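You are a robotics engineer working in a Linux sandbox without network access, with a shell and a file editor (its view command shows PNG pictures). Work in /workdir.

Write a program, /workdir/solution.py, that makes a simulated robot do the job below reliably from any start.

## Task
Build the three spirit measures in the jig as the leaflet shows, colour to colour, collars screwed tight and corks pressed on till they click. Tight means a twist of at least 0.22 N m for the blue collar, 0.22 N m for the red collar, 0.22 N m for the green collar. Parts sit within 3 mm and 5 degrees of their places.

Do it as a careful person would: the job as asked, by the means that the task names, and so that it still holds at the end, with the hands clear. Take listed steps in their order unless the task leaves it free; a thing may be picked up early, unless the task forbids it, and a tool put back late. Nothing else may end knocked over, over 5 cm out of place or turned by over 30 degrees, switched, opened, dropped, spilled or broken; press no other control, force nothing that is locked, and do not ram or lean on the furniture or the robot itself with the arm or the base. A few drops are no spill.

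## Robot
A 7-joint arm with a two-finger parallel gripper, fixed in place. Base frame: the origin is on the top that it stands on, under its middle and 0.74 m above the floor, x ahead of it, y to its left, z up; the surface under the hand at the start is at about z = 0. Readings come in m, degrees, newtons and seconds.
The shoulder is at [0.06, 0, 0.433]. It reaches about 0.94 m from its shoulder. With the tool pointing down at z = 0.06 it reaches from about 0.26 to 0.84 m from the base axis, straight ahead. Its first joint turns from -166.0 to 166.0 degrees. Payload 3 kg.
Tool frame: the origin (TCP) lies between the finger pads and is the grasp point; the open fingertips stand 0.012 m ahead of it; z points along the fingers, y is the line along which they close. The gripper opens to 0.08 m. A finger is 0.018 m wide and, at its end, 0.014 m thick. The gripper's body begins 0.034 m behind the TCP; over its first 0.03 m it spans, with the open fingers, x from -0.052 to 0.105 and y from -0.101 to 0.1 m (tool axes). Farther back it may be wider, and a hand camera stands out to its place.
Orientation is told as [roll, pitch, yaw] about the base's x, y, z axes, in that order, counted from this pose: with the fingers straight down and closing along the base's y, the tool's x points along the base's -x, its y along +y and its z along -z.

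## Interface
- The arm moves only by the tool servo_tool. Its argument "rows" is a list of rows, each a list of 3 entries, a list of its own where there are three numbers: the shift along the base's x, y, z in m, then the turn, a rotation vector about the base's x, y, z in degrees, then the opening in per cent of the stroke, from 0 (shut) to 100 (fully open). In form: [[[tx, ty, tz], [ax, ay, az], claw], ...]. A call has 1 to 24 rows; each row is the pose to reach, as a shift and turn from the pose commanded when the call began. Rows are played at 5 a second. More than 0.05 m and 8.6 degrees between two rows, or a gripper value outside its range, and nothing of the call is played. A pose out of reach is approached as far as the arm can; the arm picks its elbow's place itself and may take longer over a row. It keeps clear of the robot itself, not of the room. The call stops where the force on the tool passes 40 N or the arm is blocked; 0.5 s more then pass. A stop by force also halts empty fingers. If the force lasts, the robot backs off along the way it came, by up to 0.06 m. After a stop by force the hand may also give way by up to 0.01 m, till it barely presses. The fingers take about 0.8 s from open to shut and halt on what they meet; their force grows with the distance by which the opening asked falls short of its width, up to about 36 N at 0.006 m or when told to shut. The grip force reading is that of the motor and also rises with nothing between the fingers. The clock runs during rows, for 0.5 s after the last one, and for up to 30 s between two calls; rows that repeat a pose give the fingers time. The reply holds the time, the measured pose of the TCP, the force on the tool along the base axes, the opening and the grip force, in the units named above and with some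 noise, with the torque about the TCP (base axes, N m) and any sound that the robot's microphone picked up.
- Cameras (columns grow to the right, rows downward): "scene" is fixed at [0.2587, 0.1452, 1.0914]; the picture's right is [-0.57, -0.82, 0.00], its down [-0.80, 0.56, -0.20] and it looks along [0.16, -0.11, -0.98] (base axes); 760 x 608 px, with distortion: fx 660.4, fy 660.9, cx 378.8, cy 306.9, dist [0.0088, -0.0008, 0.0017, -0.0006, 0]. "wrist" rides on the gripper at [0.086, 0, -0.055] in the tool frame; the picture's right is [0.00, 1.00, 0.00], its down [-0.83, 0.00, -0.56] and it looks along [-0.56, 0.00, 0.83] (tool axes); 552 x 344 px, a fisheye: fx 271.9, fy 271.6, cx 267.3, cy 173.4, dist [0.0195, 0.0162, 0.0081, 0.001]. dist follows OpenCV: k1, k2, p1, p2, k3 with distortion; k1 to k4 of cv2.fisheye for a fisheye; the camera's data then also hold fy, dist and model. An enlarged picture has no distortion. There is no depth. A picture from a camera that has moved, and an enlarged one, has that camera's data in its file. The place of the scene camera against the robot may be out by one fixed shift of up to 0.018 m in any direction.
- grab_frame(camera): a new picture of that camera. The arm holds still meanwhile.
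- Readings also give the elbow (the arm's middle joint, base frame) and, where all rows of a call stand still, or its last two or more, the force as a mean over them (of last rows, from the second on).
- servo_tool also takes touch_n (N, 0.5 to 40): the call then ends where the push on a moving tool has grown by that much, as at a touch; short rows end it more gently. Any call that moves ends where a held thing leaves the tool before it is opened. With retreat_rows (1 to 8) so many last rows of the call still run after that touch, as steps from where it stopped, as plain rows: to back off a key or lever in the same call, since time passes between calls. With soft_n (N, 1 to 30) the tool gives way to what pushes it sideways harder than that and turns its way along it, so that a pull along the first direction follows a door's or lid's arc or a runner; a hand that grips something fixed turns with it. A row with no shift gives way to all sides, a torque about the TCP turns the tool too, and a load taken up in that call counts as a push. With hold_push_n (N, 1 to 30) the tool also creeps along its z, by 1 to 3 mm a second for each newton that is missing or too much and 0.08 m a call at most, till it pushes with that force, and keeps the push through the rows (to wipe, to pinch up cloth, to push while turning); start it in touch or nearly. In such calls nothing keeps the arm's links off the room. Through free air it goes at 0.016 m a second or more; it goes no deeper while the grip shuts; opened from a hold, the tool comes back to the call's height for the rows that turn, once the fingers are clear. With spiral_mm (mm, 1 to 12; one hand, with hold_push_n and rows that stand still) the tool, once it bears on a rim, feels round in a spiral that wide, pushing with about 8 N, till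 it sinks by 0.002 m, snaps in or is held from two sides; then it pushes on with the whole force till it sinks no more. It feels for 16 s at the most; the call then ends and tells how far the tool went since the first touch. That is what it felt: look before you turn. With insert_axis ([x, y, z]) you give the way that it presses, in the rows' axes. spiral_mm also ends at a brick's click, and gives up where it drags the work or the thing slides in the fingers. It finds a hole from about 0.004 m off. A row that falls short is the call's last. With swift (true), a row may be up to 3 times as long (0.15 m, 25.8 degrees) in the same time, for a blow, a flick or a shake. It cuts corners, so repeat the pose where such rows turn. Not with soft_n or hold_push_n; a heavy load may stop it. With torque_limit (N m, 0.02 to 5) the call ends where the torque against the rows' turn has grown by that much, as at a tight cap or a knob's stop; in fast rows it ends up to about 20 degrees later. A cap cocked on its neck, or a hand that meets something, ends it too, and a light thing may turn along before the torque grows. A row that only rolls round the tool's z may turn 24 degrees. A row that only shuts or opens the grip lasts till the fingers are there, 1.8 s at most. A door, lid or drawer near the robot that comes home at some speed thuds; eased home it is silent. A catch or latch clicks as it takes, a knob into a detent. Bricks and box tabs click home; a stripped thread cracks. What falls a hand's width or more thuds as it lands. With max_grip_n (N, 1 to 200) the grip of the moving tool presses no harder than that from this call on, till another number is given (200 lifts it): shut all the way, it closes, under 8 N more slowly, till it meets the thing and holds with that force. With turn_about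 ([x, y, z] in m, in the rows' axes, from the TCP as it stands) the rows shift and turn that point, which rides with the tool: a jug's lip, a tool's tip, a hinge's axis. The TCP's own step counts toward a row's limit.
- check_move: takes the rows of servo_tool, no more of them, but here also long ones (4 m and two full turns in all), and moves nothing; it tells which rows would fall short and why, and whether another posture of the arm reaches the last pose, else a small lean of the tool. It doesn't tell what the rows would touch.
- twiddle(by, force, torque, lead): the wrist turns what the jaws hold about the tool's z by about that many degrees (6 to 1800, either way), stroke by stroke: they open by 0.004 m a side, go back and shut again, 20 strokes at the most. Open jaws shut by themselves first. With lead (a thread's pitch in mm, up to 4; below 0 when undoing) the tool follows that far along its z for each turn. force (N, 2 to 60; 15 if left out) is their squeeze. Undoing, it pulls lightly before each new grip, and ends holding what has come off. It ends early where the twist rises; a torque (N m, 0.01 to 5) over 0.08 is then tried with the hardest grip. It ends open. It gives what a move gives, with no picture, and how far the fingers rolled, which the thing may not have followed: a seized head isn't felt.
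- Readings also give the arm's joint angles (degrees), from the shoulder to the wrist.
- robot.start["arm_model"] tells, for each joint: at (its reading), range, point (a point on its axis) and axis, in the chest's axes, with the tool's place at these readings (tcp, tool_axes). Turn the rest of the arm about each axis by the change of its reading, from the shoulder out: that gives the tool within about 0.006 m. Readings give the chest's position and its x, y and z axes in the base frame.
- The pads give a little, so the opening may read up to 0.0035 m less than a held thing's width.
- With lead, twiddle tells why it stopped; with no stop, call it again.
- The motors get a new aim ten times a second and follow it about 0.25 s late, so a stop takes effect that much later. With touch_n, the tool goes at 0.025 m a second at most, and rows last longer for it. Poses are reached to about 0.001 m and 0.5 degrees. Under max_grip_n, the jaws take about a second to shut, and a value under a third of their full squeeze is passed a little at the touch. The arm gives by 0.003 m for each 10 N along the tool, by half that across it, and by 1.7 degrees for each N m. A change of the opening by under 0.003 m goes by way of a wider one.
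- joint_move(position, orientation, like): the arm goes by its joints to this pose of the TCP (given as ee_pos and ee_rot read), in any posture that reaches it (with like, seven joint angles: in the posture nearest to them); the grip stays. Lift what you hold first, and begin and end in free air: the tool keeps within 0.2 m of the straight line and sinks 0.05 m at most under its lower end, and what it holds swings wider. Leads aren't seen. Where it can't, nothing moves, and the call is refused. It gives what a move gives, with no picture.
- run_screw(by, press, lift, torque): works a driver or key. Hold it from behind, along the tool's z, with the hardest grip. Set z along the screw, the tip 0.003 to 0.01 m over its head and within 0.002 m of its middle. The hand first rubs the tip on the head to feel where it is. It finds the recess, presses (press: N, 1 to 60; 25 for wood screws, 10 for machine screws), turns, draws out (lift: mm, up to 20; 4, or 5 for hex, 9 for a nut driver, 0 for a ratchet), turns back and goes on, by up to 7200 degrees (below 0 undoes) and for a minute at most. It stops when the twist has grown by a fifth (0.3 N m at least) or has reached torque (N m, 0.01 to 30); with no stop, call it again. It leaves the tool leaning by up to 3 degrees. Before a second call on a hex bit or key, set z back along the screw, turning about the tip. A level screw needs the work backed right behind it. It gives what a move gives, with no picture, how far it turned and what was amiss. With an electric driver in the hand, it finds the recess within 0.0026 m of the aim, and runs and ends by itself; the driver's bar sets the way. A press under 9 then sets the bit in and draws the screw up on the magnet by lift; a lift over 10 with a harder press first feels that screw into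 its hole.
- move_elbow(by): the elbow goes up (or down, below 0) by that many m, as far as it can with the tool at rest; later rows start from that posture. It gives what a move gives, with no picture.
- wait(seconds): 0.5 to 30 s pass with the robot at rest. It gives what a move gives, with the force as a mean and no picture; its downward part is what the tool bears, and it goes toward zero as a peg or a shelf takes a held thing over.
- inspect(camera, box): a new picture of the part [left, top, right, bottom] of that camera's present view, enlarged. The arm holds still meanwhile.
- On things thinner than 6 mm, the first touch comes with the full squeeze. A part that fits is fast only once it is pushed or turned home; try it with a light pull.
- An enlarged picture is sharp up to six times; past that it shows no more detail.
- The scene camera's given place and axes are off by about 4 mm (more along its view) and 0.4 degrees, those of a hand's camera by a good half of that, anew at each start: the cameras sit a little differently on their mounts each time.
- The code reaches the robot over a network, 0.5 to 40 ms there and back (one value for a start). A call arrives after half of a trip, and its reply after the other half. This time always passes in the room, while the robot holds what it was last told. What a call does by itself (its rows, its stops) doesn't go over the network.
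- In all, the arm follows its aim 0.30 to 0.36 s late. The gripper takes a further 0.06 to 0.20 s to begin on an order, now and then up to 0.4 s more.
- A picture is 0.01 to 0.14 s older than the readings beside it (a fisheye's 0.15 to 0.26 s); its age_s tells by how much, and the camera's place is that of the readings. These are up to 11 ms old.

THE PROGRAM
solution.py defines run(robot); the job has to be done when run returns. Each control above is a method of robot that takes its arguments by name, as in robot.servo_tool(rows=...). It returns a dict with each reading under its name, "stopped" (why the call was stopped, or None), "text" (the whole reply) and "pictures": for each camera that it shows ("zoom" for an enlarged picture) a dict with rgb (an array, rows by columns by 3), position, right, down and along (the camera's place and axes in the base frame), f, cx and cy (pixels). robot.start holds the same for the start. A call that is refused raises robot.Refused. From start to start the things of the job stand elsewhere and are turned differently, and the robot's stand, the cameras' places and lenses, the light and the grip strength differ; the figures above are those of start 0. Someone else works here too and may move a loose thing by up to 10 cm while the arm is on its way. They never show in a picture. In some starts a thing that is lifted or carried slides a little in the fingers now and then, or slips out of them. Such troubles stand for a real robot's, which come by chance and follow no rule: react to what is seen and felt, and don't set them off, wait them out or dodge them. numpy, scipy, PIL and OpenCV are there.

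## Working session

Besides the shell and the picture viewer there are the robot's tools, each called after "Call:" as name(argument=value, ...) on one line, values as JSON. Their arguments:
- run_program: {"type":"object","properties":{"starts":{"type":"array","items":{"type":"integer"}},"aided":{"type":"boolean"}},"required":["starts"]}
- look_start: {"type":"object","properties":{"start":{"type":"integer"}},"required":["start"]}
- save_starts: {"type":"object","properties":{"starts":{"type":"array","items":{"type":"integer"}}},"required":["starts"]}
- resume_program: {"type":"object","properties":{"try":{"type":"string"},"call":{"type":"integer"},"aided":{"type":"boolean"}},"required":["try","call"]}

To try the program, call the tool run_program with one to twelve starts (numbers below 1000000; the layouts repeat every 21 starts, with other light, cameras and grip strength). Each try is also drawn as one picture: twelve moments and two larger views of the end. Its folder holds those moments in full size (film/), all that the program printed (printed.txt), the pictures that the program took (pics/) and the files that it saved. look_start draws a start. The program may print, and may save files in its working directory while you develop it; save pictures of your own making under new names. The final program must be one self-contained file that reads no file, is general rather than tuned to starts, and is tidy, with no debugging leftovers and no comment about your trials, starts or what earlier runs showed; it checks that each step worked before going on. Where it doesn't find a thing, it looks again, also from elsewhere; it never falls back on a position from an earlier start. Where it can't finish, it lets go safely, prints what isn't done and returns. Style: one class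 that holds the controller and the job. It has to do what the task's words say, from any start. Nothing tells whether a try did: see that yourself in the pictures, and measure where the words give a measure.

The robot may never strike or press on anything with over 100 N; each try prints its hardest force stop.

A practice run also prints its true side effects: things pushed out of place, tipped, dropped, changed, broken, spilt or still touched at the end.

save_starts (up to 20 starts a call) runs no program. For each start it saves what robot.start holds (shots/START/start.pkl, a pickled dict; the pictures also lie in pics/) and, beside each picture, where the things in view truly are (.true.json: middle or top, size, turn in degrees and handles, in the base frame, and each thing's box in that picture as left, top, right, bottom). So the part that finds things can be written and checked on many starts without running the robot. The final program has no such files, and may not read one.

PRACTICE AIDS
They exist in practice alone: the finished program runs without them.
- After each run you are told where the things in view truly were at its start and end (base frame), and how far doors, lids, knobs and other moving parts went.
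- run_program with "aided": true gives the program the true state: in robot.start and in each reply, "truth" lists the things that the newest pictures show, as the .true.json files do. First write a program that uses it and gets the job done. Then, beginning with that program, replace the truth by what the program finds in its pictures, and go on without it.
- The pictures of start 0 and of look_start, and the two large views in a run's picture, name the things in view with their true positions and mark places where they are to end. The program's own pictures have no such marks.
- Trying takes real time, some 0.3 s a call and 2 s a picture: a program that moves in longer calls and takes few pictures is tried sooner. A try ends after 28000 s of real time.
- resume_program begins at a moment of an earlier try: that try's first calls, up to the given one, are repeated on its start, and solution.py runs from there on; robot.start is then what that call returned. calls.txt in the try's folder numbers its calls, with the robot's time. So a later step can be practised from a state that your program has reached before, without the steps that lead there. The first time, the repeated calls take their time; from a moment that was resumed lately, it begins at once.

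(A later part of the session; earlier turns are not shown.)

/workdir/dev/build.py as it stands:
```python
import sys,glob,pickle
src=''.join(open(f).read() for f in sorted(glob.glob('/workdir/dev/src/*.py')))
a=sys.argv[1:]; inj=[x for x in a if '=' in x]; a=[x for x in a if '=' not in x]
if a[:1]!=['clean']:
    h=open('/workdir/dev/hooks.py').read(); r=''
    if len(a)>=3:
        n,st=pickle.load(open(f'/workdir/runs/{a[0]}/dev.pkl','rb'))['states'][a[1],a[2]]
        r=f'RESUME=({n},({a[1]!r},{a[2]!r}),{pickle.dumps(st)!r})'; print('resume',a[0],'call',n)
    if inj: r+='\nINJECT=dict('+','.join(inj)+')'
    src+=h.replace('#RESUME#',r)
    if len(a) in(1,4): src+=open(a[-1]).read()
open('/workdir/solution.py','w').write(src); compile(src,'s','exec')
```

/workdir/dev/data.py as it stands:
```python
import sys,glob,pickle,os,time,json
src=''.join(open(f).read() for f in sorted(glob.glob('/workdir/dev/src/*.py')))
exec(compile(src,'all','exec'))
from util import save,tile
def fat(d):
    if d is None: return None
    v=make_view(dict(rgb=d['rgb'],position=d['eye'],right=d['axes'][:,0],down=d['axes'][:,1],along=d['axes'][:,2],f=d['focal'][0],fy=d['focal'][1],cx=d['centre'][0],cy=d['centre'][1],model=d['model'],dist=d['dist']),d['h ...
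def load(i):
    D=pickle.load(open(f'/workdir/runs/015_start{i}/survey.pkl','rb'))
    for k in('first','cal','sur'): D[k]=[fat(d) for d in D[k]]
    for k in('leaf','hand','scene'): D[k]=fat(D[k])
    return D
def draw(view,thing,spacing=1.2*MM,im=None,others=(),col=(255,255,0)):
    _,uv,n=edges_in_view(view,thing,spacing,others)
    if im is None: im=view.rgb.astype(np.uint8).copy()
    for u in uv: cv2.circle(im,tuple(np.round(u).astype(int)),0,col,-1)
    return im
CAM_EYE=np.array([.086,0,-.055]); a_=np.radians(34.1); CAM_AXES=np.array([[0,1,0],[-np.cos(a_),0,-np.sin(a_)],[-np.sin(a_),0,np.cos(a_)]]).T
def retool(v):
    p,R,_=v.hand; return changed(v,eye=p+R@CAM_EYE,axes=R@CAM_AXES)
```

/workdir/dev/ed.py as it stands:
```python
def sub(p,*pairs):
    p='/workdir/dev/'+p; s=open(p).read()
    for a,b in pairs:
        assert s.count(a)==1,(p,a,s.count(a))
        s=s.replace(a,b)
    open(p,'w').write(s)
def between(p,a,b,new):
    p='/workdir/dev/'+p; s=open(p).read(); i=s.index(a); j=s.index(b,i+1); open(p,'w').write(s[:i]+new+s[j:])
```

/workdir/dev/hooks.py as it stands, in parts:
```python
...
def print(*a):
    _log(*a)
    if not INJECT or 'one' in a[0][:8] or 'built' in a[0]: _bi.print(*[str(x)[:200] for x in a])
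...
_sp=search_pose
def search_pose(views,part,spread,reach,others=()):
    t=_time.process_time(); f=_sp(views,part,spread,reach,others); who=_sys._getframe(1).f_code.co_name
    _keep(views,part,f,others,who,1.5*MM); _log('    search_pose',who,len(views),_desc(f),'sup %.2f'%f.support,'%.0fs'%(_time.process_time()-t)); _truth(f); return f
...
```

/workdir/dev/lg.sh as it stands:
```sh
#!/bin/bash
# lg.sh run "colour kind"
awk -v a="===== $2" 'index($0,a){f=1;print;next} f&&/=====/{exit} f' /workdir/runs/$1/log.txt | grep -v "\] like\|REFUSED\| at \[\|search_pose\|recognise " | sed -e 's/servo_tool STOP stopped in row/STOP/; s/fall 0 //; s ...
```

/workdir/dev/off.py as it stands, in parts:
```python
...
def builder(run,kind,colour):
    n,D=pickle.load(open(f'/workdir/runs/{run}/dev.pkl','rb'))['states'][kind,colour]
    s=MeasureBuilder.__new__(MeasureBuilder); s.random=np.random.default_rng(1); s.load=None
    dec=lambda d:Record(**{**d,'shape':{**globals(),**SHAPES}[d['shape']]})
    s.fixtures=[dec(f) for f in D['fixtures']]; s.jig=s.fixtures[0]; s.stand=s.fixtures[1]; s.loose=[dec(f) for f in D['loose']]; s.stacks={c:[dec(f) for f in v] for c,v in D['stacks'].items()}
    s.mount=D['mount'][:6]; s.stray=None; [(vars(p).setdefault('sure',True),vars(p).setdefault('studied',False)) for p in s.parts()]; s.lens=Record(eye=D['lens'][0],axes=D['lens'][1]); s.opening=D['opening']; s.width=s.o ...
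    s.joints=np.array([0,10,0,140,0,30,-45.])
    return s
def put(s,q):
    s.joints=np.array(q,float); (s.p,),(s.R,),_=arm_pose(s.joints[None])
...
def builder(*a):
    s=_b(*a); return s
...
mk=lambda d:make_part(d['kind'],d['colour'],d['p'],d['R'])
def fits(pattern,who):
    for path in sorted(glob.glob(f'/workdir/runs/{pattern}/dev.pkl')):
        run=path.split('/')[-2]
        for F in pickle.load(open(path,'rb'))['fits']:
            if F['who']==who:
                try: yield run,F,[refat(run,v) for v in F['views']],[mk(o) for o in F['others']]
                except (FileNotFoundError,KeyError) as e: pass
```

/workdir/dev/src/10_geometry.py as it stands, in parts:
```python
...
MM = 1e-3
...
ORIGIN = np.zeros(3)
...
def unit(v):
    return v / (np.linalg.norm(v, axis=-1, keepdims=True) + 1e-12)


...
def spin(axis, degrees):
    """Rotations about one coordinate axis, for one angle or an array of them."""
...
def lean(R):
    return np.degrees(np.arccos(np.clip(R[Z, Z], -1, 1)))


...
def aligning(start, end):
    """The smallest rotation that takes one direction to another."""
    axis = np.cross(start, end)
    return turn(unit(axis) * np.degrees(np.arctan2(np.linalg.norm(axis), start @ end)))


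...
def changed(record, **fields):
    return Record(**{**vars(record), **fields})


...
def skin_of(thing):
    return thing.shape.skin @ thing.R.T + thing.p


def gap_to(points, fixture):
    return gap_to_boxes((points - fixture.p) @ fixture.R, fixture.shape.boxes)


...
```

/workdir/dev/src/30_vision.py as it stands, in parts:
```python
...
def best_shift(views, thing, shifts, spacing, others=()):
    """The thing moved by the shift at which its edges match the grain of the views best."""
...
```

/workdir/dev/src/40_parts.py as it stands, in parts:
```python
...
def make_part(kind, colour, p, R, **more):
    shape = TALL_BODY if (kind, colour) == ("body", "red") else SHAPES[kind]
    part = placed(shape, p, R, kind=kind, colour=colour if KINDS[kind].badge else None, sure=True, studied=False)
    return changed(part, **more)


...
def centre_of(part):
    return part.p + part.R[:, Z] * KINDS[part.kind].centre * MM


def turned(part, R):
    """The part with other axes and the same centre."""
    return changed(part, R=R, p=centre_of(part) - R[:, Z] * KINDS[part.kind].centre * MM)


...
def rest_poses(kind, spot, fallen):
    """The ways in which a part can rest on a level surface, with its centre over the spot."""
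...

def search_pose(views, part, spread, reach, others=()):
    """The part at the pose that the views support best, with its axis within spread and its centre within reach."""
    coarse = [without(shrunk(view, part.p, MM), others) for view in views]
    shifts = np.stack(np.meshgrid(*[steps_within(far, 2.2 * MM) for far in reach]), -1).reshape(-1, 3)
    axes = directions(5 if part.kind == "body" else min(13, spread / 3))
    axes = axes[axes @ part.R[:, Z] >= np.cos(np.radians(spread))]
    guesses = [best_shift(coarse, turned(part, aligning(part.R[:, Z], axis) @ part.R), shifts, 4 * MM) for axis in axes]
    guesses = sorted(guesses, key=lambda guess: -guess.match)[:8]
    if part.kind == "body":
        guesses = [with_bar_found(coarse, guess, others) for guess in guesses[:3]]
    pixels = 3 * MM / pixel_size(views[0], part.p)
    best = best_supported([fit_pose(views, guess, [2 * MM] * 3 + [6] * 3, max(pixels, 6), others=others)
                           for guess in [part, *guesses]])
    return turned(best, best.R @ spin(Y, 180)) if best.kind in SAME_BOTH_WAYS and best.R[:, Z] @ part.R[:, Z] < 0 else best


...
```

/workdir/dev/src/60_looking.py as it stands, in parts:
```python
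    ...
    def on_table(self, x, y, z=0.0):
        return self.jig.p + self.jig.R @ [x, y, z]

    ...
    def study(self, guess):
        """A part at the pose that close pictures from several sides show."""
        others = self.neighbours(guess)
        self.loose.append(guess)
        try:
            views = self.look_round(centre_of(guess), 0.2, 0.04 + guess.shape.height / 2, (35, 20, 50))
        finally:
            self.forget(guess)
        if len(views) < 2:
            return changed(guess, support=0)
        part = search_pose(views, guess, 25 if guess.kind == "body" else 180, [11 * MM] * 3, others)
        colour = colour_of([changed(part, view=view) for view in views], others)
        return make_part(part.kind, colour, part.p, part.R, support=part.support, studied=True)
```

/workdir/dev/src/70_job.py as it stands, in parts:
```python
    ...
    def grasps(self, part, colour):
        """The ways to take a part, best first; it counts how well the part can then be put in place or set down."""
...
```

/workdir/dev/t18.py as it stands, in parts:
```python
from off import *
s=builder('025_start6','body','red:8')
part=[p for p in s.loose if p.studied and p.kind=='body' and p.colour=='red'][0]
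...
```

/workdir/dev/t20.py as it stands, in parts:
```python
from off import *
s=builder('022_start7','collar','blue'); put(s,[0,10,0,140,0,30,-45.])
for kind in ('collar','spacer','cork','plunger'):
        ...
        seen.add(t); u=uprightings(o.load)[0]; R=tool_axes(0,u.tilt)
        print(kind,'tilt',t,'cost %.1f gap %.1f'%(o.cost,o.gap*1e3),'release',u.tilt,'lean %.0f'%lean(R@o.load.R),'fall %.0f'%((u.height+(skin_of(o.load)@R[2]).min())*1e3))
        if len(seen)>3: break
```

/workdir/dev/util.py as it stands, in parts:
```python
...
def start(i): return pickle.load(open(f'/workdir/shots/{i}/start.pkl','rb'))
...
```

```bash
cd /workdir/dev; python - <<'E'
from ed import *
sub('src/40_parts.py',
('''def search_pose(views, part, spread, reach, others=()):
    """The part at the pose that the views support best, with its axis within spread and its centre within reach."""
''','''def search_pose(views, part, spread, reach, others=(), floor=-np.inf):
    """The part at the best supported pose over the floor, with its axis within spread and its centre within reach."""
'''),
('''    axes = axes[axes @ part.R[:, Z] >= np.cos(np.radians(spread))]
    guesses = [best_shift(coarse, turned(part, aligning(part.R[:, Z], axis) @ part.R), shifts, 4 * MM) for axis in axes]
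''','''    guesses = []
    for axis in axes[axes @ part.R[:, Z] >= np.cos(np.radians(spread))]:
        guess = turned(part, aligning(part.R[:, Z], axis) @ part.R)
        least = [-np.inf, -np.inf, floor - skin_of(guess)[:, Z].min()]
        guesses.append(best_shift(coarse, guess, np.maximum(shifts, least), 4 * MM))
'''))
sub('src/60_looking.py',('[11 * MM] * 3, others)','[11 * MM] * 3, others, floor=0)'))
sub('hooks.py',('def search_pose(views,part,spread,reach,others=()):','def search_pose(views,part,spread,reach,others=(),**k):'),('f=_sp(views,part,spread,reach,others)','f=_sp(views,part,spread,reach,others,**k)'))
E
cat > t21.py <<'E'
from off import *
for run,F,views,others in fits('030*','study'):
    g=mk(F['init']); f=mk(F['fit']); T=[t for t in F['truth'] if np.linalg.norm(np.array(t['centre'])-centre_of(f))<0.03][0]
    out=[]
    for g in (g,turned(g,g.R@spin(Y,180))):
        t=time.time(); h=search_pose(views,g,180,[11*MM]*3,others,floor=0)
        out+=['%.0f %.2f/%.1f'%(lean(h.R),h.support,skin_of(h)[:,2].min()*1e3),((centre_of(h)-T['centre'])*1e3).round(),'%.0fs'%(time.time()-t)]
    print(run,F['k'],f.kind,'true',T['tilt'],*out,flush=True)
E
cat > t22.py <<'E'
from off import *
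rng=np.random.default_rng(0)
def push(part,d,fix,gap=0.0):
    for i in range(600):
        if gap_to(skin_of(part),fix).min()<=gap: return part
        part=changed(part,p=part.p+d*MM)
    return None
res={}
for run in ('022_start1','022_start3','022_start7','025_start4','025_start6'):
    s=builder(run,'tube','blue'); put(s,[0,10,0,140,0,30,-45.]); jig,stand,walls,leaf=s.fixtures
    for where in ('leaflet','wall','jig','stand'):
        for kind in ('tube','plunger','cork','collar','spacer'):
            poses=list(rest_poses(kind,ORIGIN,True)); P=poses[rng.integers(len(poses))] if kind not in('collar','spacer') or rng.uniform()<0.3 else poses[rng.choice([0,-1])]
            P=make_part(kind,'blue',P.p,P.R,studied=True)
            if where=='leaflet': a,d,fx=s.on_table(0.15,rng.uniform(-.2,.2)),jig.R[:,0],leaf
            if where=='wall': a,d,fx=s.on_table(0.35,rng.choice([-1,1])*rng.uniform(.25,.45)),jig.R[:,0],walls
            if where=='jig': u=spin(Z,rng.uniform(0,360))[:,0]; a,d,fx=jig.p+0.2*u,-u,jig
            if where=='stand': u=unit(s.on_table(0,rng.uniform(-.3,.3))); a,d,fx=0.3*u,-u,stand
            P=push(changed(P,p=P.p+a*[1,1,0]),d,fx)
            if P is None: continue
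            s.loose=[P]; g=s.grasps(P,'blue' if kind!='spacer' else 'red')
            print(run,where,kind,'lean %.0f'%lean(P.R),P.p.round(2),len(g),*(['cost %.0f gap %.0f tilt %.0f'%(g[0].cost,g[0].gap*1e3,lean(-g[0].path[0][1]))] if g else []),flush=True)
E
python t22.py > /tmp/t22.txt 2>&1 & python t21.py; wait
```

```text
030_start2 3 collar true 90 90 0.73/0.7 [ 0. -0.  1.] 15s 90 0.73/0.7 [ 0. -0.  1.] 15s
030_start2 4 collar true 180 180 0.60/0.1 [0. 0. 0.] 15s 180 0.60/0.1 [0. 0. 0.] 15s
030_start2 5 collar true 90 89 0.65/0.1 [1. 0. 0.] 15s 90 0.65/0.7 [1. 0. 1.] 15s
030_start2 6 collar true 0 1 0.58/0.1 [ 0. -0.  0.] 15s 1 0.60/0.1 [ 0. -0.  0.] 15s
030_start2 7 spacer true 180 179 0.61/0.1 [ 0. -0. -1.] 15s 180 0.61/0.1 [ 0. -0. -1.] 16s
030_start2 8 spacer true 0 0 0.76/0.3 [-0.  0.  0.] 17s 0 0.76/0.3 [-0.  0.  0.] 17s
030_start7 3 collar true 180 180 0.63/0.2 [0. 0. 0.] 16s 179 0.62/-0.1 [0. 0. 0.] 16s
030_start7 4 collar true 180 179 0.63/-0.3 [ 0.  0. -0.] 16s 179 0.63/-0.3 [-0.  0. -0.] 16s
030_start7 5 collar true 90 90 0.86/-0.1 [ 0.  0. -0.] 17s 90 0.86/-0.1 [ 0.  0. -0.] 17s
030_start7 6 collar true 0 0 0.74/-0.1 [ 0. -0. -0.] 17s 0 0.74/-0.1 [ 0. -0. -0.] 17s
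030_start7 7 spacer true 180 180 0.71/0.0 [ 0. -0. -1.] 19s 180 0.71/-0.0 [ 0. -0. -1.] 20s
030_start7 8 spacer true 90 90 0.70/0.1 [-0.  0.  0.] 20s 90 0.70/0.2 [-0.  0.  0.] 20s
030_start7 9 spacer true 90 90 0.63/-0.3 [-0.  0. -0.] 19s 90 0.63/-0.3 [-0.  0. -0.] 18s
030_start7 10 spacer true 180 180 0.67/-0.0 [-0.  0. -1.] 18s 180 0.67/-0.0 [-0.  0. -1.] 18s
030_start7 11 spacer true 0 0 0.81/-0.1 [-0.  0. -0.] 18s 0 0.82/-0.1 [-0. -0. -0.] 18s
Still running in the background as job /tmp/bash_jobs.1000/add369724d4e (pid 6377).
```

```bash
cat /tmp/t22.txt | cut -c5-; grep -B3 -A3 "266 785" /workdir/runs/030_start7/log.txt | cut -c1-200
```

```text
start1 leaflet tube lean 90 [0.52 0.2  0.02] 29 cost 5 gap 13 tilt 32
start1 leaflet plunger lean 100 [0.51 0.13 0.01] 11 cost 54 gap 3 tilt 12
start1 leaflet cork lean 98 [0.49 0.42 0.01] 6 cost 47 gap 2 tilt 46
start1 leaflet collar lean 0 [0.5  0.34 0.  ] 5 cost 3 gap 11 tilt 12
start1 leaflet spacer lean 180 [0.5  0.47 0.02] 61 cost 40 gap 14 tilt 28
start1 wall tube lean 90 [0.72 0.03 0.02] 0
start1 wall plunger lean 100 [0.72 0.05 0.01] 0
start1 wall cork lean 98 [0.71 0.6  0.01] 0
start1 wall collar lean 180 [ 0.71 -0.01  0.01] 0
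start1 wall spacer lean 180 [0.72 0.02 0.02] 0
start1 jig tube lean 0 [0.18 0.15 0.  ] 6 cost 5 gap 9 tilt 12
start1 jig plunger lean 100 [0.2  0.23 0.01] 0
start1 jig cork lean 98 [0.19 0.38 0.01] 30 cost 51 gap 2 tilt 20
start1 jig collar lean 180 [0.19 0.13 0.01] 0
start1 jig spacer lean 180 [0.2  0.13 0.02] 0
start1 stand tube lean 90 [0.14 0.02 0.02] 0
start1 stand plunger lean 100 [0.09 0.12 0.01] 0
start1 stand cork lean 98 [0.12 0.1  0.01] 0
start1 stand collar lean 180 [0.06 0.13 0.01] 0
start1 stand spacer lean 180 [0.1  0.13 0.02] 0
start3 leaflet tube lean 90 [ 0.51 -0.22  0.02] 21 cost 64 gap 6 tilt 12
start3 leaflet plunger lean 100 [ 0.53 -0.18  0.01] 3 cost 70 gap 2 tilt 46
start3 leaflet cork lean 98 [ 0.56 -0.17  0.01] 5 cost 72 gap 2 tilt 46
start3 leaflet collar lean 0 [ 0.6  -0.11  0.  ] 6 cost 3 gap 10 tilt 12
start3 leaflet spacer lean 90 [ 0.66 -0.06  0.02] 18 cost 63 gap 5 tilt 12
start3 wall tube lean 90 [ 0.91 -0.1   0.02] 0
start3 wall plunger lean 100 [ 0.9  -0.1   0.01] 0
start3 wall cork lean 98 [ 0.53 -0.48  0.01] 0
start3 wall collar lean 180 [ 0.93 -0.08  0.01] 0
start3 wall spacer lean 90 [ 0.53 -0.5   0.02] 0
start3 jig tube lean 90 [ 0.26 -0.07  0.02] 17 cost 31 gap 10 tilt 0
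start3 jig plunger lean 100 [0.36 0.1  0.01] 10 cost 61 gap 3 tilt 0
start3 jig cork lean 98 [0.44 0.2  0.01] 45 cost 38 gap 4 tilt 20
start3 jig collar lean 180 [0.34 0.09 0.01] 37 cost 43 gap 5 tilt 28
start3 jig spacer lean 90 [ 0.47 -0.01  0.02] 43 cost 49 gap 6 tilt 20
start3 stand tube lean 90 [ 0.14 -0.02  0.02] 0
start3 stand plunger lean 100 [0.13 0.   0.01] 0
start3 stand cork lean 98 [0.11 0.   0.01] 0
start3 stand collar lean 0 [0.13 0.05 0.  ] 0
start3 stand spacer lean 180 [0.13 0.03 0.02] 0
start7 leaflet tube lean 90 [ 0.5  -0.23  0.02] 30 cost 61 gap 8 tilt 12
start7 leaflet plunger lean 100 [ 0.59 -0.14  0.01] 17 cost 21 gap 2 tilt 39
start7 leaflet cork lean 98 [ 0.55 -0.16  0.01] 6 cost 62 gap 3 tilt 12
start7 leaflet collar lean 0 [ 0.61 -0.09  0.  ] 5 cost 4 gap 10 tilt 12
start7 leaflet spacer lean 90 [ 0.61 -0.1   0.02] 30 cost 61 gap 7 tilt 12
start7 wall tube lean 90 [ 0.83 -0.2   0.02] 0
start7 wall plunger lean 180 [ 0.34 -0.69  0.03] 0
start7 wall cork lean 98 [ 0.84 -0.16  0.01] 0
start7 wall collar lean 180 [ 0.35 -0.66  0.01] 0
start7 wall spacer lean 180 [ 0.36 -0.66  0.02] 0
start7 jig tube lean 90 [ 0.37 -0.09  0.02] 47 cost 41 gap 2 tilt 0
start7 jig plunger lean 180 [ 0.19 -0.08  0.03] 0
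start7 jig cork lean 98 [ 0.24 -0.03  0.01] 2 cost 67 gap 2 tilt 0
start7 jig collar lean 180 [ 0.32 -0.16  0.01] 32 cost 42 gap 6 tilt 28
start7 jig spacer lean 0 [ 0.44 -0.03  0.  ] 16 cost 6 gap 7 tilt 12
start7 stand tube lean 90 [ 0.09 -0.14  0.02] 0
start7 stand plunger lean 100 [0.12 0.03 0.01] 0
start7 stand cork lean 98 [0.11 0.03 0.01] 0
start7 stand collar lean 90 [0.12 0.02 0.02] 0
start7 stand spacer lean 90 [ 0.13 -0.02  0.02] 0
start4 leaflet tube lean 90 [0.27 0.4  0.02] 30 cost 43 gap 6 tilt 22
start4 leaflet plunger lean 100 [0.5  0.23 0.01] 6 cost 50 gap 2 tilt 12
start4 leaflet cork lean 98 [0.53 0.23 0.01] 23 cost 46 gap 5 tilt 12
start4 leaflet collar lean 0 [0.54 0.19 0.  ] 5 cost 5 gap 10 tilt 12
start4 leaflet spacer lean 90 [0.41 0.31 0.02] 1 cost 60 gap 1 tilt 12
start4 wall tube lean 90 [0.3  0.72 0.02] 2 cost 83 gap 1 tilt 60
start4 wall plunger lean 100 [0.35 0.66 0.01] 0
start4 wall cork lean 98 [0.89 0.14 0.01] 0
start4 wall collar lean 180 [0.35 0.67 0.01] 0
[260 745]       truth spacer ring [0.453, 0.214, 0.018] yaw 62.0 tilt 90
[260 745] STAGE True spacer  [453, 214, 18] lean 90
[262 778]     way fetch 50 cost 26.8 gap 28 tilt 0 fall 0 [  36   31   -5  141   18    8 -137]
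[266 785] flip: the spacer is not in the fingers
[267 785]     at [0.459 0.21  0.086] 0.0001
[279 804]     candidates 3 ['spacer'] 14 ['spacer  [516, 171, 18] lean 90 0.49', 'spacer  [309, -2, 26] lean 90 0.49', 'spacer  [308, 41, 26] lean 90 0.39', 'spacer  [535, 323, 18] lean 90 0.33'] lowe
[289 843]     fit009 study spacer p [522.6 162.   17.7] d [ 1.   0.7 -0.3] rot [0.1 0.1 1.1] sup 0.63
```

```bash
cd /workdir/dev; pkill -f t22.py; python build.py
```

```text
(no output)
```

Call:
run_program(starts=[26,25,27,30])

```text
start 26: the program ran to its end; ended at 1764 s after 730 calls; force stops 0; side effects: none; picture: runs/031_start26/film.png
truly, at the start (base frame, m): blue valve body middle [0.572, 0.043, 0.075], turned 139.0 degrees; seal ring middle [0.596, -0.069, 0.004], turned -111.0 degrees; plunger middle [0.508, 0.174, 0.013], turned -64.0 degrees; sight tube middle [0.08, -0.41, 0.022], turned 12.0 degrees; red valve body middle [0.781, 0.02, 0.082], turned -130.0 degrees; seal ring middle [0.686, 0.247, 0.004], turned 131.0 degrees; plunger middle [0.459, -0.053, 0.013], turned -54.0 degrees; sight tube middle [0.185, -0.204, 0.022], turned 63.0 degrees; spacer ring middle [0.413, -0.117, 0.011], turned -98.0 degrees; green valve body middle [0.637, 0.152, 0.075], turned -101.0 degrees; seal ring middle [0.643, 0.308, 0.004], turned -40.0 degrees; plunger middle [0.566, 0.199, 0.013], turned -167.0 degrees; sight tube middle [0.276, -0.311, 0.022], turned 173.0 degrees; blue collar middle [0.129, -0.266, 0.007], turned 9.0 degrees; blue cork middle [0.417, -0.206, 0.015], turned 52.0 degrees; red collar middle [0.264, 0.104, 0.007], turned 34.0 degrees
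truly, at the end (base frame, m): blue valve body middle [0.432, 0.056, 0.083], turned -134.0 degrees; seal ring middle [0.432, 0.056, 0.071], turned -162.0 degrees; plunger middle [0.365, -0.011, 0.095], turned -116.0 degrees; sight tube middle [0.297, -0.077, 0.097], turned -95.0 degrees; red valve body middle [0.365, -0.011, 0.09], turned -134.0 degrees; seal ring middle [0.365, -0.011, 0.071], turned 157.0 degrees; plunger middle [0.431, 0.056, 0.095], turned -117.0 degrees; sight tube middle [0.432, 0.056, 0.097], turned 97.0 degrees; spacer ring middle [0.365, -0.012, 0.123], turned 7.0 degrees; green valve body middle [0.297, -0.077, 0.083], turned 46.0 degrees; seal ring middle [0.297, -0.077, 0.071], turned 135.0 degrees; plunger middle [0.297, -0.078, 0.095], turned -95.0 degrees; sight tube middle [0.364, -0.012, 0.097], turned -166.0 degrees; blue collar middle [0.432, 0.056, 0.126], turned -83.0 degrees; blue cork middle [0.432, 0.056, 0.149], turned 90.0 degrees; red collar middle [0.365, -0.011, 0.141], turned 20.0 degrees
blue tube: the tube is not in the fingers
blue cork: the cork is not in the fingers
The three measures are built.
real 2673 s cpu 477

start 25: the program ran to its end; ended at 1850 s after 800 calls; force stops 0; side effects: none; picture: runs/031_start25/film.png
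truly, at the start (base frame, m): blue valve body middle [0.008, 0.419, 0.075], turned -178.0 degrees; seal ring middle [0.074, 0.298, 0.004], turned 101.0 degrees; plunger middle [0.375, 0.155, 0.013], turned 180.0 degrees; sight tube middle [0.485, 0.16, 0.022], turned -57.0 degrees; red valve body middle [0.16, 0.601, 0.082], turned 55.0 degrees; seal ring middle [0.027, 0.246, 0.004], turned 128.0 degrees; plunger middle [0.135, 0.435, 0.013], turned -4.0 degrees; sight tube middle [0.403, 0.247, 0.022], turned 109.0 degrees; spacer ring middle [0.251, -0.043, 0.011], turned 67.0 degrees; green valve body middle [-0.143, 0.304, 0.075], turned 39.0 degrees; seal ring middle [0.308, 0.311, 0.004], turned -150.0 degrees; plunger middle [-0.001, 0.522, 0.013], turned 129.0 degrees; sight tube middle [0.559, 0.004, 0.022], turned -127.0 degrees; blue collar middle [0.336, -0.104, 0.007], turned 42.0 degrees; blue cork middle [0.642, 0.072, 0.015], turned 68.0 degrees; red collar middle [0.597, -0.064, 0.007], turned 112.0 degrees
truly, at the end (base frame, m): blue valve body middle [0.191, 0.184, 0.083], turned -44.0 degrees; seal ring middle [0.258, 0.116, 0.071], turned 104.0 degrees; plunger middle [0.192, 0.184, 0.095], turned 117.0 degrees; sight tube middle [0.259, 0.116, 0.097], turned 2.0 degrees; red valve body middle [0.258, 0.116, 0.09], turned 136.0 degrees; seal ring middle [0.326, 0.05, 0.071], turned 106.0 degrees; plunger middle [0.258, 0.116, 0.095], turned -11.0 degrees; sight tube middle [0.191, 0.185, 0.097], turned -161.0 degrees; spacer ring middle [0.258, 0.116, 0.123], turned -57.0 degrees; green valve body middle [0.326, 0.05, 0.083], turned -44.0 degrees; seal ring middle [0.191, 0.185, 0.071], turned 12.0 degrees; plunger middle [0.326,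 0.05, 0.095], turned 171.0 degrees; sight tube middle [0.325, 0.05, 0.097], turned -45.0 degrees; blue collar middle [0.191, 0.184, 0.126], turned 179.0 degrees; blue cork middle [0.191, 0.184, 0.149], turned -125.0 degrees; red collar middle [0.258, 0.116, 0.141], turned -45.0 degrees
green seal: the seal is not where it was
green seal: the seal caught on its way down
The three measures are built.
real 2717 s cpu 316

start 27: the program ran to its end; ended at 2611 s after 1065 calls; force stops 0; side effects: none; picture: runs/031_start27/film.png
truly, at the start (base frame, m): blue valve body middle [0.269, 0.575, 0.075], turned -33.0 degrees; seal ring middle [0.407, 0.166, 0.004], turned 135.0 degrees; plunger middle [0.499, 0.598, 0.013], turned -117.0 degrees; sight tube middle [0.465, -0.119, 0.022], turned -24.0 degrees; red valve body middle [0.448, 0.474, 0.082], turned 66.0 degrees; seal ring middle [0.079, 0.425, 0.004], turned 164.0 degrees; plunger middle [0.151, 0.255, 0.013], turned -25.0 degrees; sight tube middle [0.319, -0.004, 0.022], turned -89.0 degrees; spacer ring middle [0.386, 0.061, 0.011], turned -51.0 degrees; green valve body middle [0.049, 0.334, 0.075], turned -111.0 degrees; seal ring middle [0.314, 0.408, 0.004], turned 18.0 degrees; plunger middle [0.204, 0.459, 0.013], turned 174.0 degrees; sight tube middle [0.344, -0.08, 0.022], turned -25.0 degrees; blue collar middle [0.242, -0.043, 0.007], turned -63.0 degrees; blue cork middle [0.373, 0.282, 0.015], turned -167.0 degrees; red collar middle [0.32, -0.184, 0.007], turned 175.0 degrees
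truly, at the end (base frame, m): blue valve body middle [0.266, 0.295, 0.083], turned -89.0 degrees; seal ring middle [0.266, 0.295, 0.071], turned 132.0 degrees; sight tube middle [0.465, -0.119, 0.022], turned -24.0 degrees; red valve body middle [0.265, 0.2, 0.09], turned 90.0 degrees; seal ring middle [0.265, 0.104, 0.071], turned -147.0 degrees; plunger middle [0.266, 0.295, 0.095], turned -29.0 degrees; sight tube middle [0.266, 0.295, 0.097], turned -106.0 degrees; spacer ring middle [0.265, 0.2, 0.123], turned -34.0 degrees; green valve body middle [0.265, 0.105, 0.083], turned -91.0 degrees; seal ring middle [0.265, 0.2, 0.071], turned -155.0 degrees; plunger middle [0.265, 0.2, 0.095], turned -168.0 degrees; sight tube middle [0.265, 0.2, 0.097], turned 18.0 degrees; blue collar middle [0.266, 0.295, 0.126], turned 127.0 degrees; blue cork middle [0.266, 0.295, 0.149], turned -156.0 degrees; red collar middle [0.265, 0.2, 0.141], turned 38.0 degrees; red cork middle [0.265, 0.2, 0.164], turned -84.0 degrees
red seal: the seal is not in the fingers
green plunger: the plunger is not in the fingers
green plunger: the plunger is not in the fingers
green plunger: the plunger was not found again
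green plunger: the plunger was not found again
green plunger: the plunger was not found again
green plunger: the plunger was not found again
green plunger: the plunger was not found again
Not done: green plunger, green tube, green collar, green cork
real 3861 s cpu 1336

start 30: the program ran to its end; ended at 1697 s after 667 calls; force stops 0; side effects: none; picture: runs/031_start30/film.png
truly, at the start (base frame, m): blue valve body middle [0.15, 0.484, 0.075], turned -122.0 degrees; seal ring middle [0.22, 0.611, 0.004], turned 19.0 degrees; plunger middle [0.363, 0.451, 0.013], turned 65.0 degrees; sight tube middle [0.146, 0.272, 0.022], turned 84.0 degrees; red valve body middle [0.449, 0.728, 0.082], turned -6.0 degrees; seal ring middle [0.456, 0.618, 0.004], turned -84.0 degrees; plunger middle [0.279, 0.755, 0.013], turned 112.0 degrees; sight tube middle [0.463, 0.171, 0.022], turned -110.0 degrees; spacer ring middle [0.397, -0.07, 0.011], turned 84.0 degrees; green valve body middle [0.42, 0.53, 0.075], turned 146.0 degrees; seal ring middle [0.091, 0.6, 0.004], turned 179.0 degrees; plunger middle [0.358, 0.708, 0.013], turned -49.0 degrees; sight tube middle [0.222, 0.173, 0.022], turned -143.0 degrees; blue collar middle [0.315, 0.018, 0.007], turned -54.0 degrees; blue cork middle [0.209, 0.059, 0.015], turned 120.0 degrees; red collar middle [0.358, 0.16, 0.007], turned -173.0 degrees
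truly, at the end (base frame, m): blue valve body middle [0.266, 0.495, 0.083], turned -89.0 degrees; seal ring middle [0.266, 0.495, 0.071], turned -28.0 degrees; plunger middle [0.266, 0.495, 0.095], turned 111.0 degrees; sight tube middle [0.265, 0.495, 0.097], turned 5.0 degrees; red valve body middle [0.266, 0.4, 0.09], turned -90.0 degrees; seal ring middle [0.265, 0.305, 0.071], turned 110.0 degrees; plunger middle [0.266, 0.4, 0.095], turned -19.0 degrees; spacer ring middle [0.265, 0.4, 0.123], turned 87.0 degrees; green valve body middle [0.265, 0.305, 0.083], turned 90.0 degrees; seal ring middle [0.265, 0.4, 0.071], turned 22.0 degrees; plunger middle [0.422, 0.757, 0.013], turned -52.0 degrees; sight tube middle [0.265, 0.4, 0.097], turned 59.0 degrees; blue collar middle [0.266, 0.495, 0.126], turned 80.0 degrees; blue cork middle [0.266, 0.495, 0.149], turned 58.0 degrees; red collar middle [0.266, 0.4, 0.141], turned -150.0 degrees; red cork middle [0.266, 0.4, 0.164], turned 177.0 degrees
blue body: the body is not in the fingers
red plunger: the plunger is not where it was
green plunger: there is no way to the plunger
green plunger: there is no way to the plunger
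green plunger: there is no way to the plunger
green plunger: there is no way to the plunger
green plunger: there is no way to the plunger
red spacer: the spacer is not in the fingers
red spacer: the spacer is not in the fingers
red spacer: the spacer is not in the fingers
Not done: green plunger, green tube, green collar, green cork
real 2503 s cpu 592
```

```bash
cd /workdir/dev; ./lg.sh 031_start27 "green plunger" 190 | grep -v "no way look_at" | head -42; echo; ./lg.sh 031_start30 "red plunger" 190 | head -14;  ./lg.sh 031_start30 "green plunger" 190 | head
```

```text
[358 809] ===== green plunger call 358
[358 809] -- attempt 1 call 358
[360 817] way fetch 103 cost 3.8 gap 29 tilt 12 [55 59 0 82 -12 29 -140]
[363 820] fit041 sight_part plunger p [498.6 597.6 0. ] d [-0.1 -0.2 0. ] rot [0. 0. 0.] sup 0.89
[368 830] green plunger: the plunger is not in the fingers
[371 833] -- attempt 2 call 371
[380 848] candidates 3 ['plunger'] 2 ['plunger [466, 503, 13] lean 0 0.75', 'plunger [459, 611, 10] lean 100 0.13'] lowest [] unsure [] 6s
[389 870] fit042 study plunger p [466. 503.3 0. ] d [0.2 -0.2 0. ] rot [-0. 0.1 0. ] sup 0.81
[389 870] -- attempt 3 call 389
[390 882] way fetch 60 cost 3.7 gap 31 tilt 0 [51 48 1 101 -1 31 37]
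[397 896] joint_move STOP None thud [0.5466, 0.3954, 0.2952] [1.0, -0.5, 0.4] 0.0002
[397 896] green plunger: the plunger is not in the fingers
[399 897] -- attempt 4 call 399
[409 914] candidates 3 ['plunger'] 2 ['plunger [399, 312, 10] lean 100 0.26', 'plunger [521, 374, 10] lean 100 0.23'] lowest [] unsure [] 6s
[435 956] candidates 8 ['plunger'] 42 ['plunger [510, 117, 10] lean 100 0.40', 'plunger [423, 58, 10] lean 100 0.40', 'plunger [512, 21, 10] lean 100 0.37', 'plunger [511, -30, 10] lean 100 
[445 1001] fit043 study plunger p [518.1 107.4 23.6] d [-5.2 -9.2 11.6] rot [-1.1 -24.2 -0.1] sup 0.30
[456 1030] fit044 study plunger p [417.5 42.3 28.4] d [7.2 -19. 16.4] rot [33.7 78.3 67.6] sup 0.17
[466 1060] fit045 study plunger p [524.8 15.9 10.5] d [0.3 -5.3 -1.5] rot [-1.9 26.3 0.7] sup 0.33
[478 1093] fit046 study plunger p [516.4 -21. 16.5] d [-7. 8.8 4.5] rot [-0.2 -8.2 0.5] sup 0.24
[478 1093] green plunger: the plunger was not found again
[481 1107] -- attempt 5 call 481
[491 1124] candidates 3 ['plunger'] 3 ['plunger [407, 314, 10] lean 100 0.34', 'plunger [532, 379, 10] lean 100 0.30', 'plunger [645, 441, 10] lean 100 0.03'] lowest [] unsure [] 9s
[517 1172] candidates 8 ['plunger'] 41 ['plunger [512, 21, 10] lean 100 0.46', 'plunger [511, -34, 10] lean 100 0.41', 'plunger [510, 117, 10] lean 100 0.39', 'plunger [101, -161, 10] lean 1
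[528 1220] fit047 study plunger p [515.6 11.9 22.7] d [-8.9 -9.3 10.7] rot [-1.2 -27. -0.2] sup 0.33
[541 1254] fit048 study plunger p [517.5 -25.1 14.8] d [-6.1 8.8 2.8] rot [-0.2 -7.3 0.4] sup 0.24
[552 1284] fit049 study plunger p [523.4 127.5 9.9] d [0.1 10.8 -2.2] rot [-1.7 26.4 4.5] sup 0.29
[573 1335] fit050 study plunger p [102.6 -156.3 24.6] d [-1.3 -8.1 12.6] rot [16.1 -7.1 14.1] sup 0.09
[573 1335] green plunger: the plunger was not found again
[576 1354] -- attempt 6 call 576
[591 1384] candidates 3 ['plunger'] 4 ['plunger [407, 311, 10] lean 100 0.33', 'plunger [528, 376, 10] lean 100 0.29', 'plunger [285, 249, 18] lean 100 0.26', 'plunger [641, 474, 10] lean 10
[617 1430] candidates 8 ['plunger'] 48 ['plunger [119, -127, 10] lean 100 0.49', 'plunger [284, 171, 32] lean 100 0.43', 'plunger [522, -433, 10] lean 100 0.43', 'plunger [332, 137, 18] lean
[630 1478] fit051 study plunger p [139.4 -131.5 22.6] d [20.5 -16.9 10.6] rot [26.1 16.5 -81.7] sup 0.19
[647 1522] fit052 study plunger p [267.4 179.6 35.9] d [-10.4 -2.1 1.9] rot [-15.6 -19.6 58.2] sup 0.36
[657 1556] fit053 study plunger p [513.6 -424.2 13.8] d [2.9 14.8 1.8] rot [1.6 -60.3 -105. ] sup 0.29
[670 1584] fit054 study plunger p [315.8 128.5 10.5] d [-3.6 -8.3 -9.5] rot [-0.4 -25.7 -0.3] sup 0.27
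[670 1584] green plunger: the plunger was not found again
[673 1602] -- attempt 7 call 673
[684 1622] candidates 3 ['plunger'] 2 ['plunger [532, 380, 10] lean 100 0.38', 'plunger [395, 316, 10] lean 100 0.27'] lowest [] unsure [] 6s
[709 1659] candidates 8 ['plunger'] 53 ['plunger [520, 282, 10] lean 100 0.50', 'plunger [121, -131, 10] lean 100 0.48', 'plunger [508, 318, 10] lean 100 0.42', 'plunger [250, 340, 32] lean 
[720 1706] fit055 study plunger p [535.4 274.7 20.6] d [2.2 -7.2 8.6] rot [0.6 -19.9 1.2] sup 0.37
[729 1728] fit056 study plunger p [105. -119.6 30.7] d [-15.7 -1. 18.7] rot [55.3 -3.1 30.3] sup 0.17
[743 1757] fit057 study plunger p [505.6 310.3 13.1] d [-15.3 -8.2 1.1] rot [5.2 158.2 -16.2] sup 0.21

[205 434] ===== red plunger call 205
[205 434] -- attempt 1 call 205
[207 440] way fetch 55 cost 2.6 gap 31 tilt 0 [68 70 0 57 1 53 25]
[210 443] fit029 sight_part tube p [369.2 705. 0. ] d [0.1 -0.1 0. ] rot [0. 0. 0.] sup 0.05
[210 443] red plunger: the plunger is not where it was
[213 448] -- attempt 2 call 213
[222 463] candidates 3 ['plunger'] 6 ['plunger [422, 756, 13] lean 0 0.82', 'plunger [307, 543, 18] lean 100 0.36', 'plunger [287, 762, 10] lean 100 0.26', 'plunger [208, 531, 18] lean 100 0
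[225 485] no way look_at 0
[228 489] fit030 study plunger p [422. 757.1 -0.1] d [-0.3 0.7 -0.1] rot [-0. -0. 0.] sup 0.90
[228 489] -- attempt 3 call 228
[228 489] no way fetch 0
[229 509] way fetch 19 cost 3.1 gap 29 tilt 12 [75 68 -1 64 -10 38 -140]
[232 511] fit031 sight_part plunger p [278.6 754.4 0. ] d [0.1 0. 0. ] rot [0. 0. 0.] sup 0.89
[238 526] way deliver 36 cost 1.7 gap 35 tilt 12 fall 30 [67 10 -3 139 -7 42 -20]
[247 538] ===== green plunger call 247
[247 538] -- attempt 1 call 247
[247 538] no way fetch 0
[247 538] green plunger: there is no way to the plunger
[250 543] -- attempt 2 call 250
[250 543] no way fetch 0
[250 543] green plunger: there is no way to the plunger
[252 548] -- attempt 3 call 252
[252 548] no way fetch 0
[252 548] green plunger: there is no way to the plunger
```

```bash
cd /workdir/dev; python - <<'E'
import pickle,numpy as np
S=pickle.load(open('/workdir/shots/0/start.pkl','rb')) 
print(S['arm_model'])
E
ls ../runs/031_start27/film; cat > t23.py <<'E'
from off import *
D=pickle.load(open('/workdir/runs/031_start27/dev.pkl','rb'))
C=[c for c in D['cands'] if c['fallen']]
ims=[]
for c in C:
    if 400<c['views'][0]['call']<440: ims+=[cv2.resize(cv2.imdecode(np.frombuffer(v['jpg'],np.uint8),1)[:,:,::-1],(450,450)) for v in c['views']]
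ims.append(ims[0]*0)
cv2.imwrite('/tmp/a.png',np.vstack([np.hstack(ims[i:i+4]) for i in (0,4,8)]))
E
python t23.py
```

```text
{'at': [-57.63, -11.1, -0.14, 146.54, -0.04, 44.55, -57.75], 'range': [[-164.0, 164.0], [-99.0, 99.0], [-164.0, 164.0], [6.0, 174.0], [-164.0, 164.0], [-33.0, 179.0], [-209.0, 119.0]], 'point': [[0.06, 0.0, 0.0], [0.06, 0.0, 0.0], [0.0274, 0.0514, 0.3101], [0.0706, -0.0171, 0.326], [0.2457, -0.2947, 0.1103], [0.2457, -0.2947, 0.1103], [0.2927, -0.3691, 0.0033]], 'axis': [[0.0, 0.0, 1.0], [0.8446, 0.5353, 0.0], [-0.1031, 0.1626, 0.9813], [0.8459, 0.5333, 0.0005], [0.3745, -0.5933, -0.7126], [0.8456, 0.5338, 0.0], [0.0, 0.0, -1.0]], 'slides': [False, False, False, False, False, False, False], 'tcp': [0.2927, -0.3691, -0.0967], 'tool_axes': [[-1.0, -0.0003, 0.0], [-0.0003, 1.0, 0.0], [0.0, 0.0, -1.0]]}
00_0s.png
01_72s.png
02_134s.png
03_251s.png
04_358s.png
05_596s.png
06_826s.png
07_1236s.png
08_1462s.png
09_1809s.png
10_2130s.png
11_2611s.png
```

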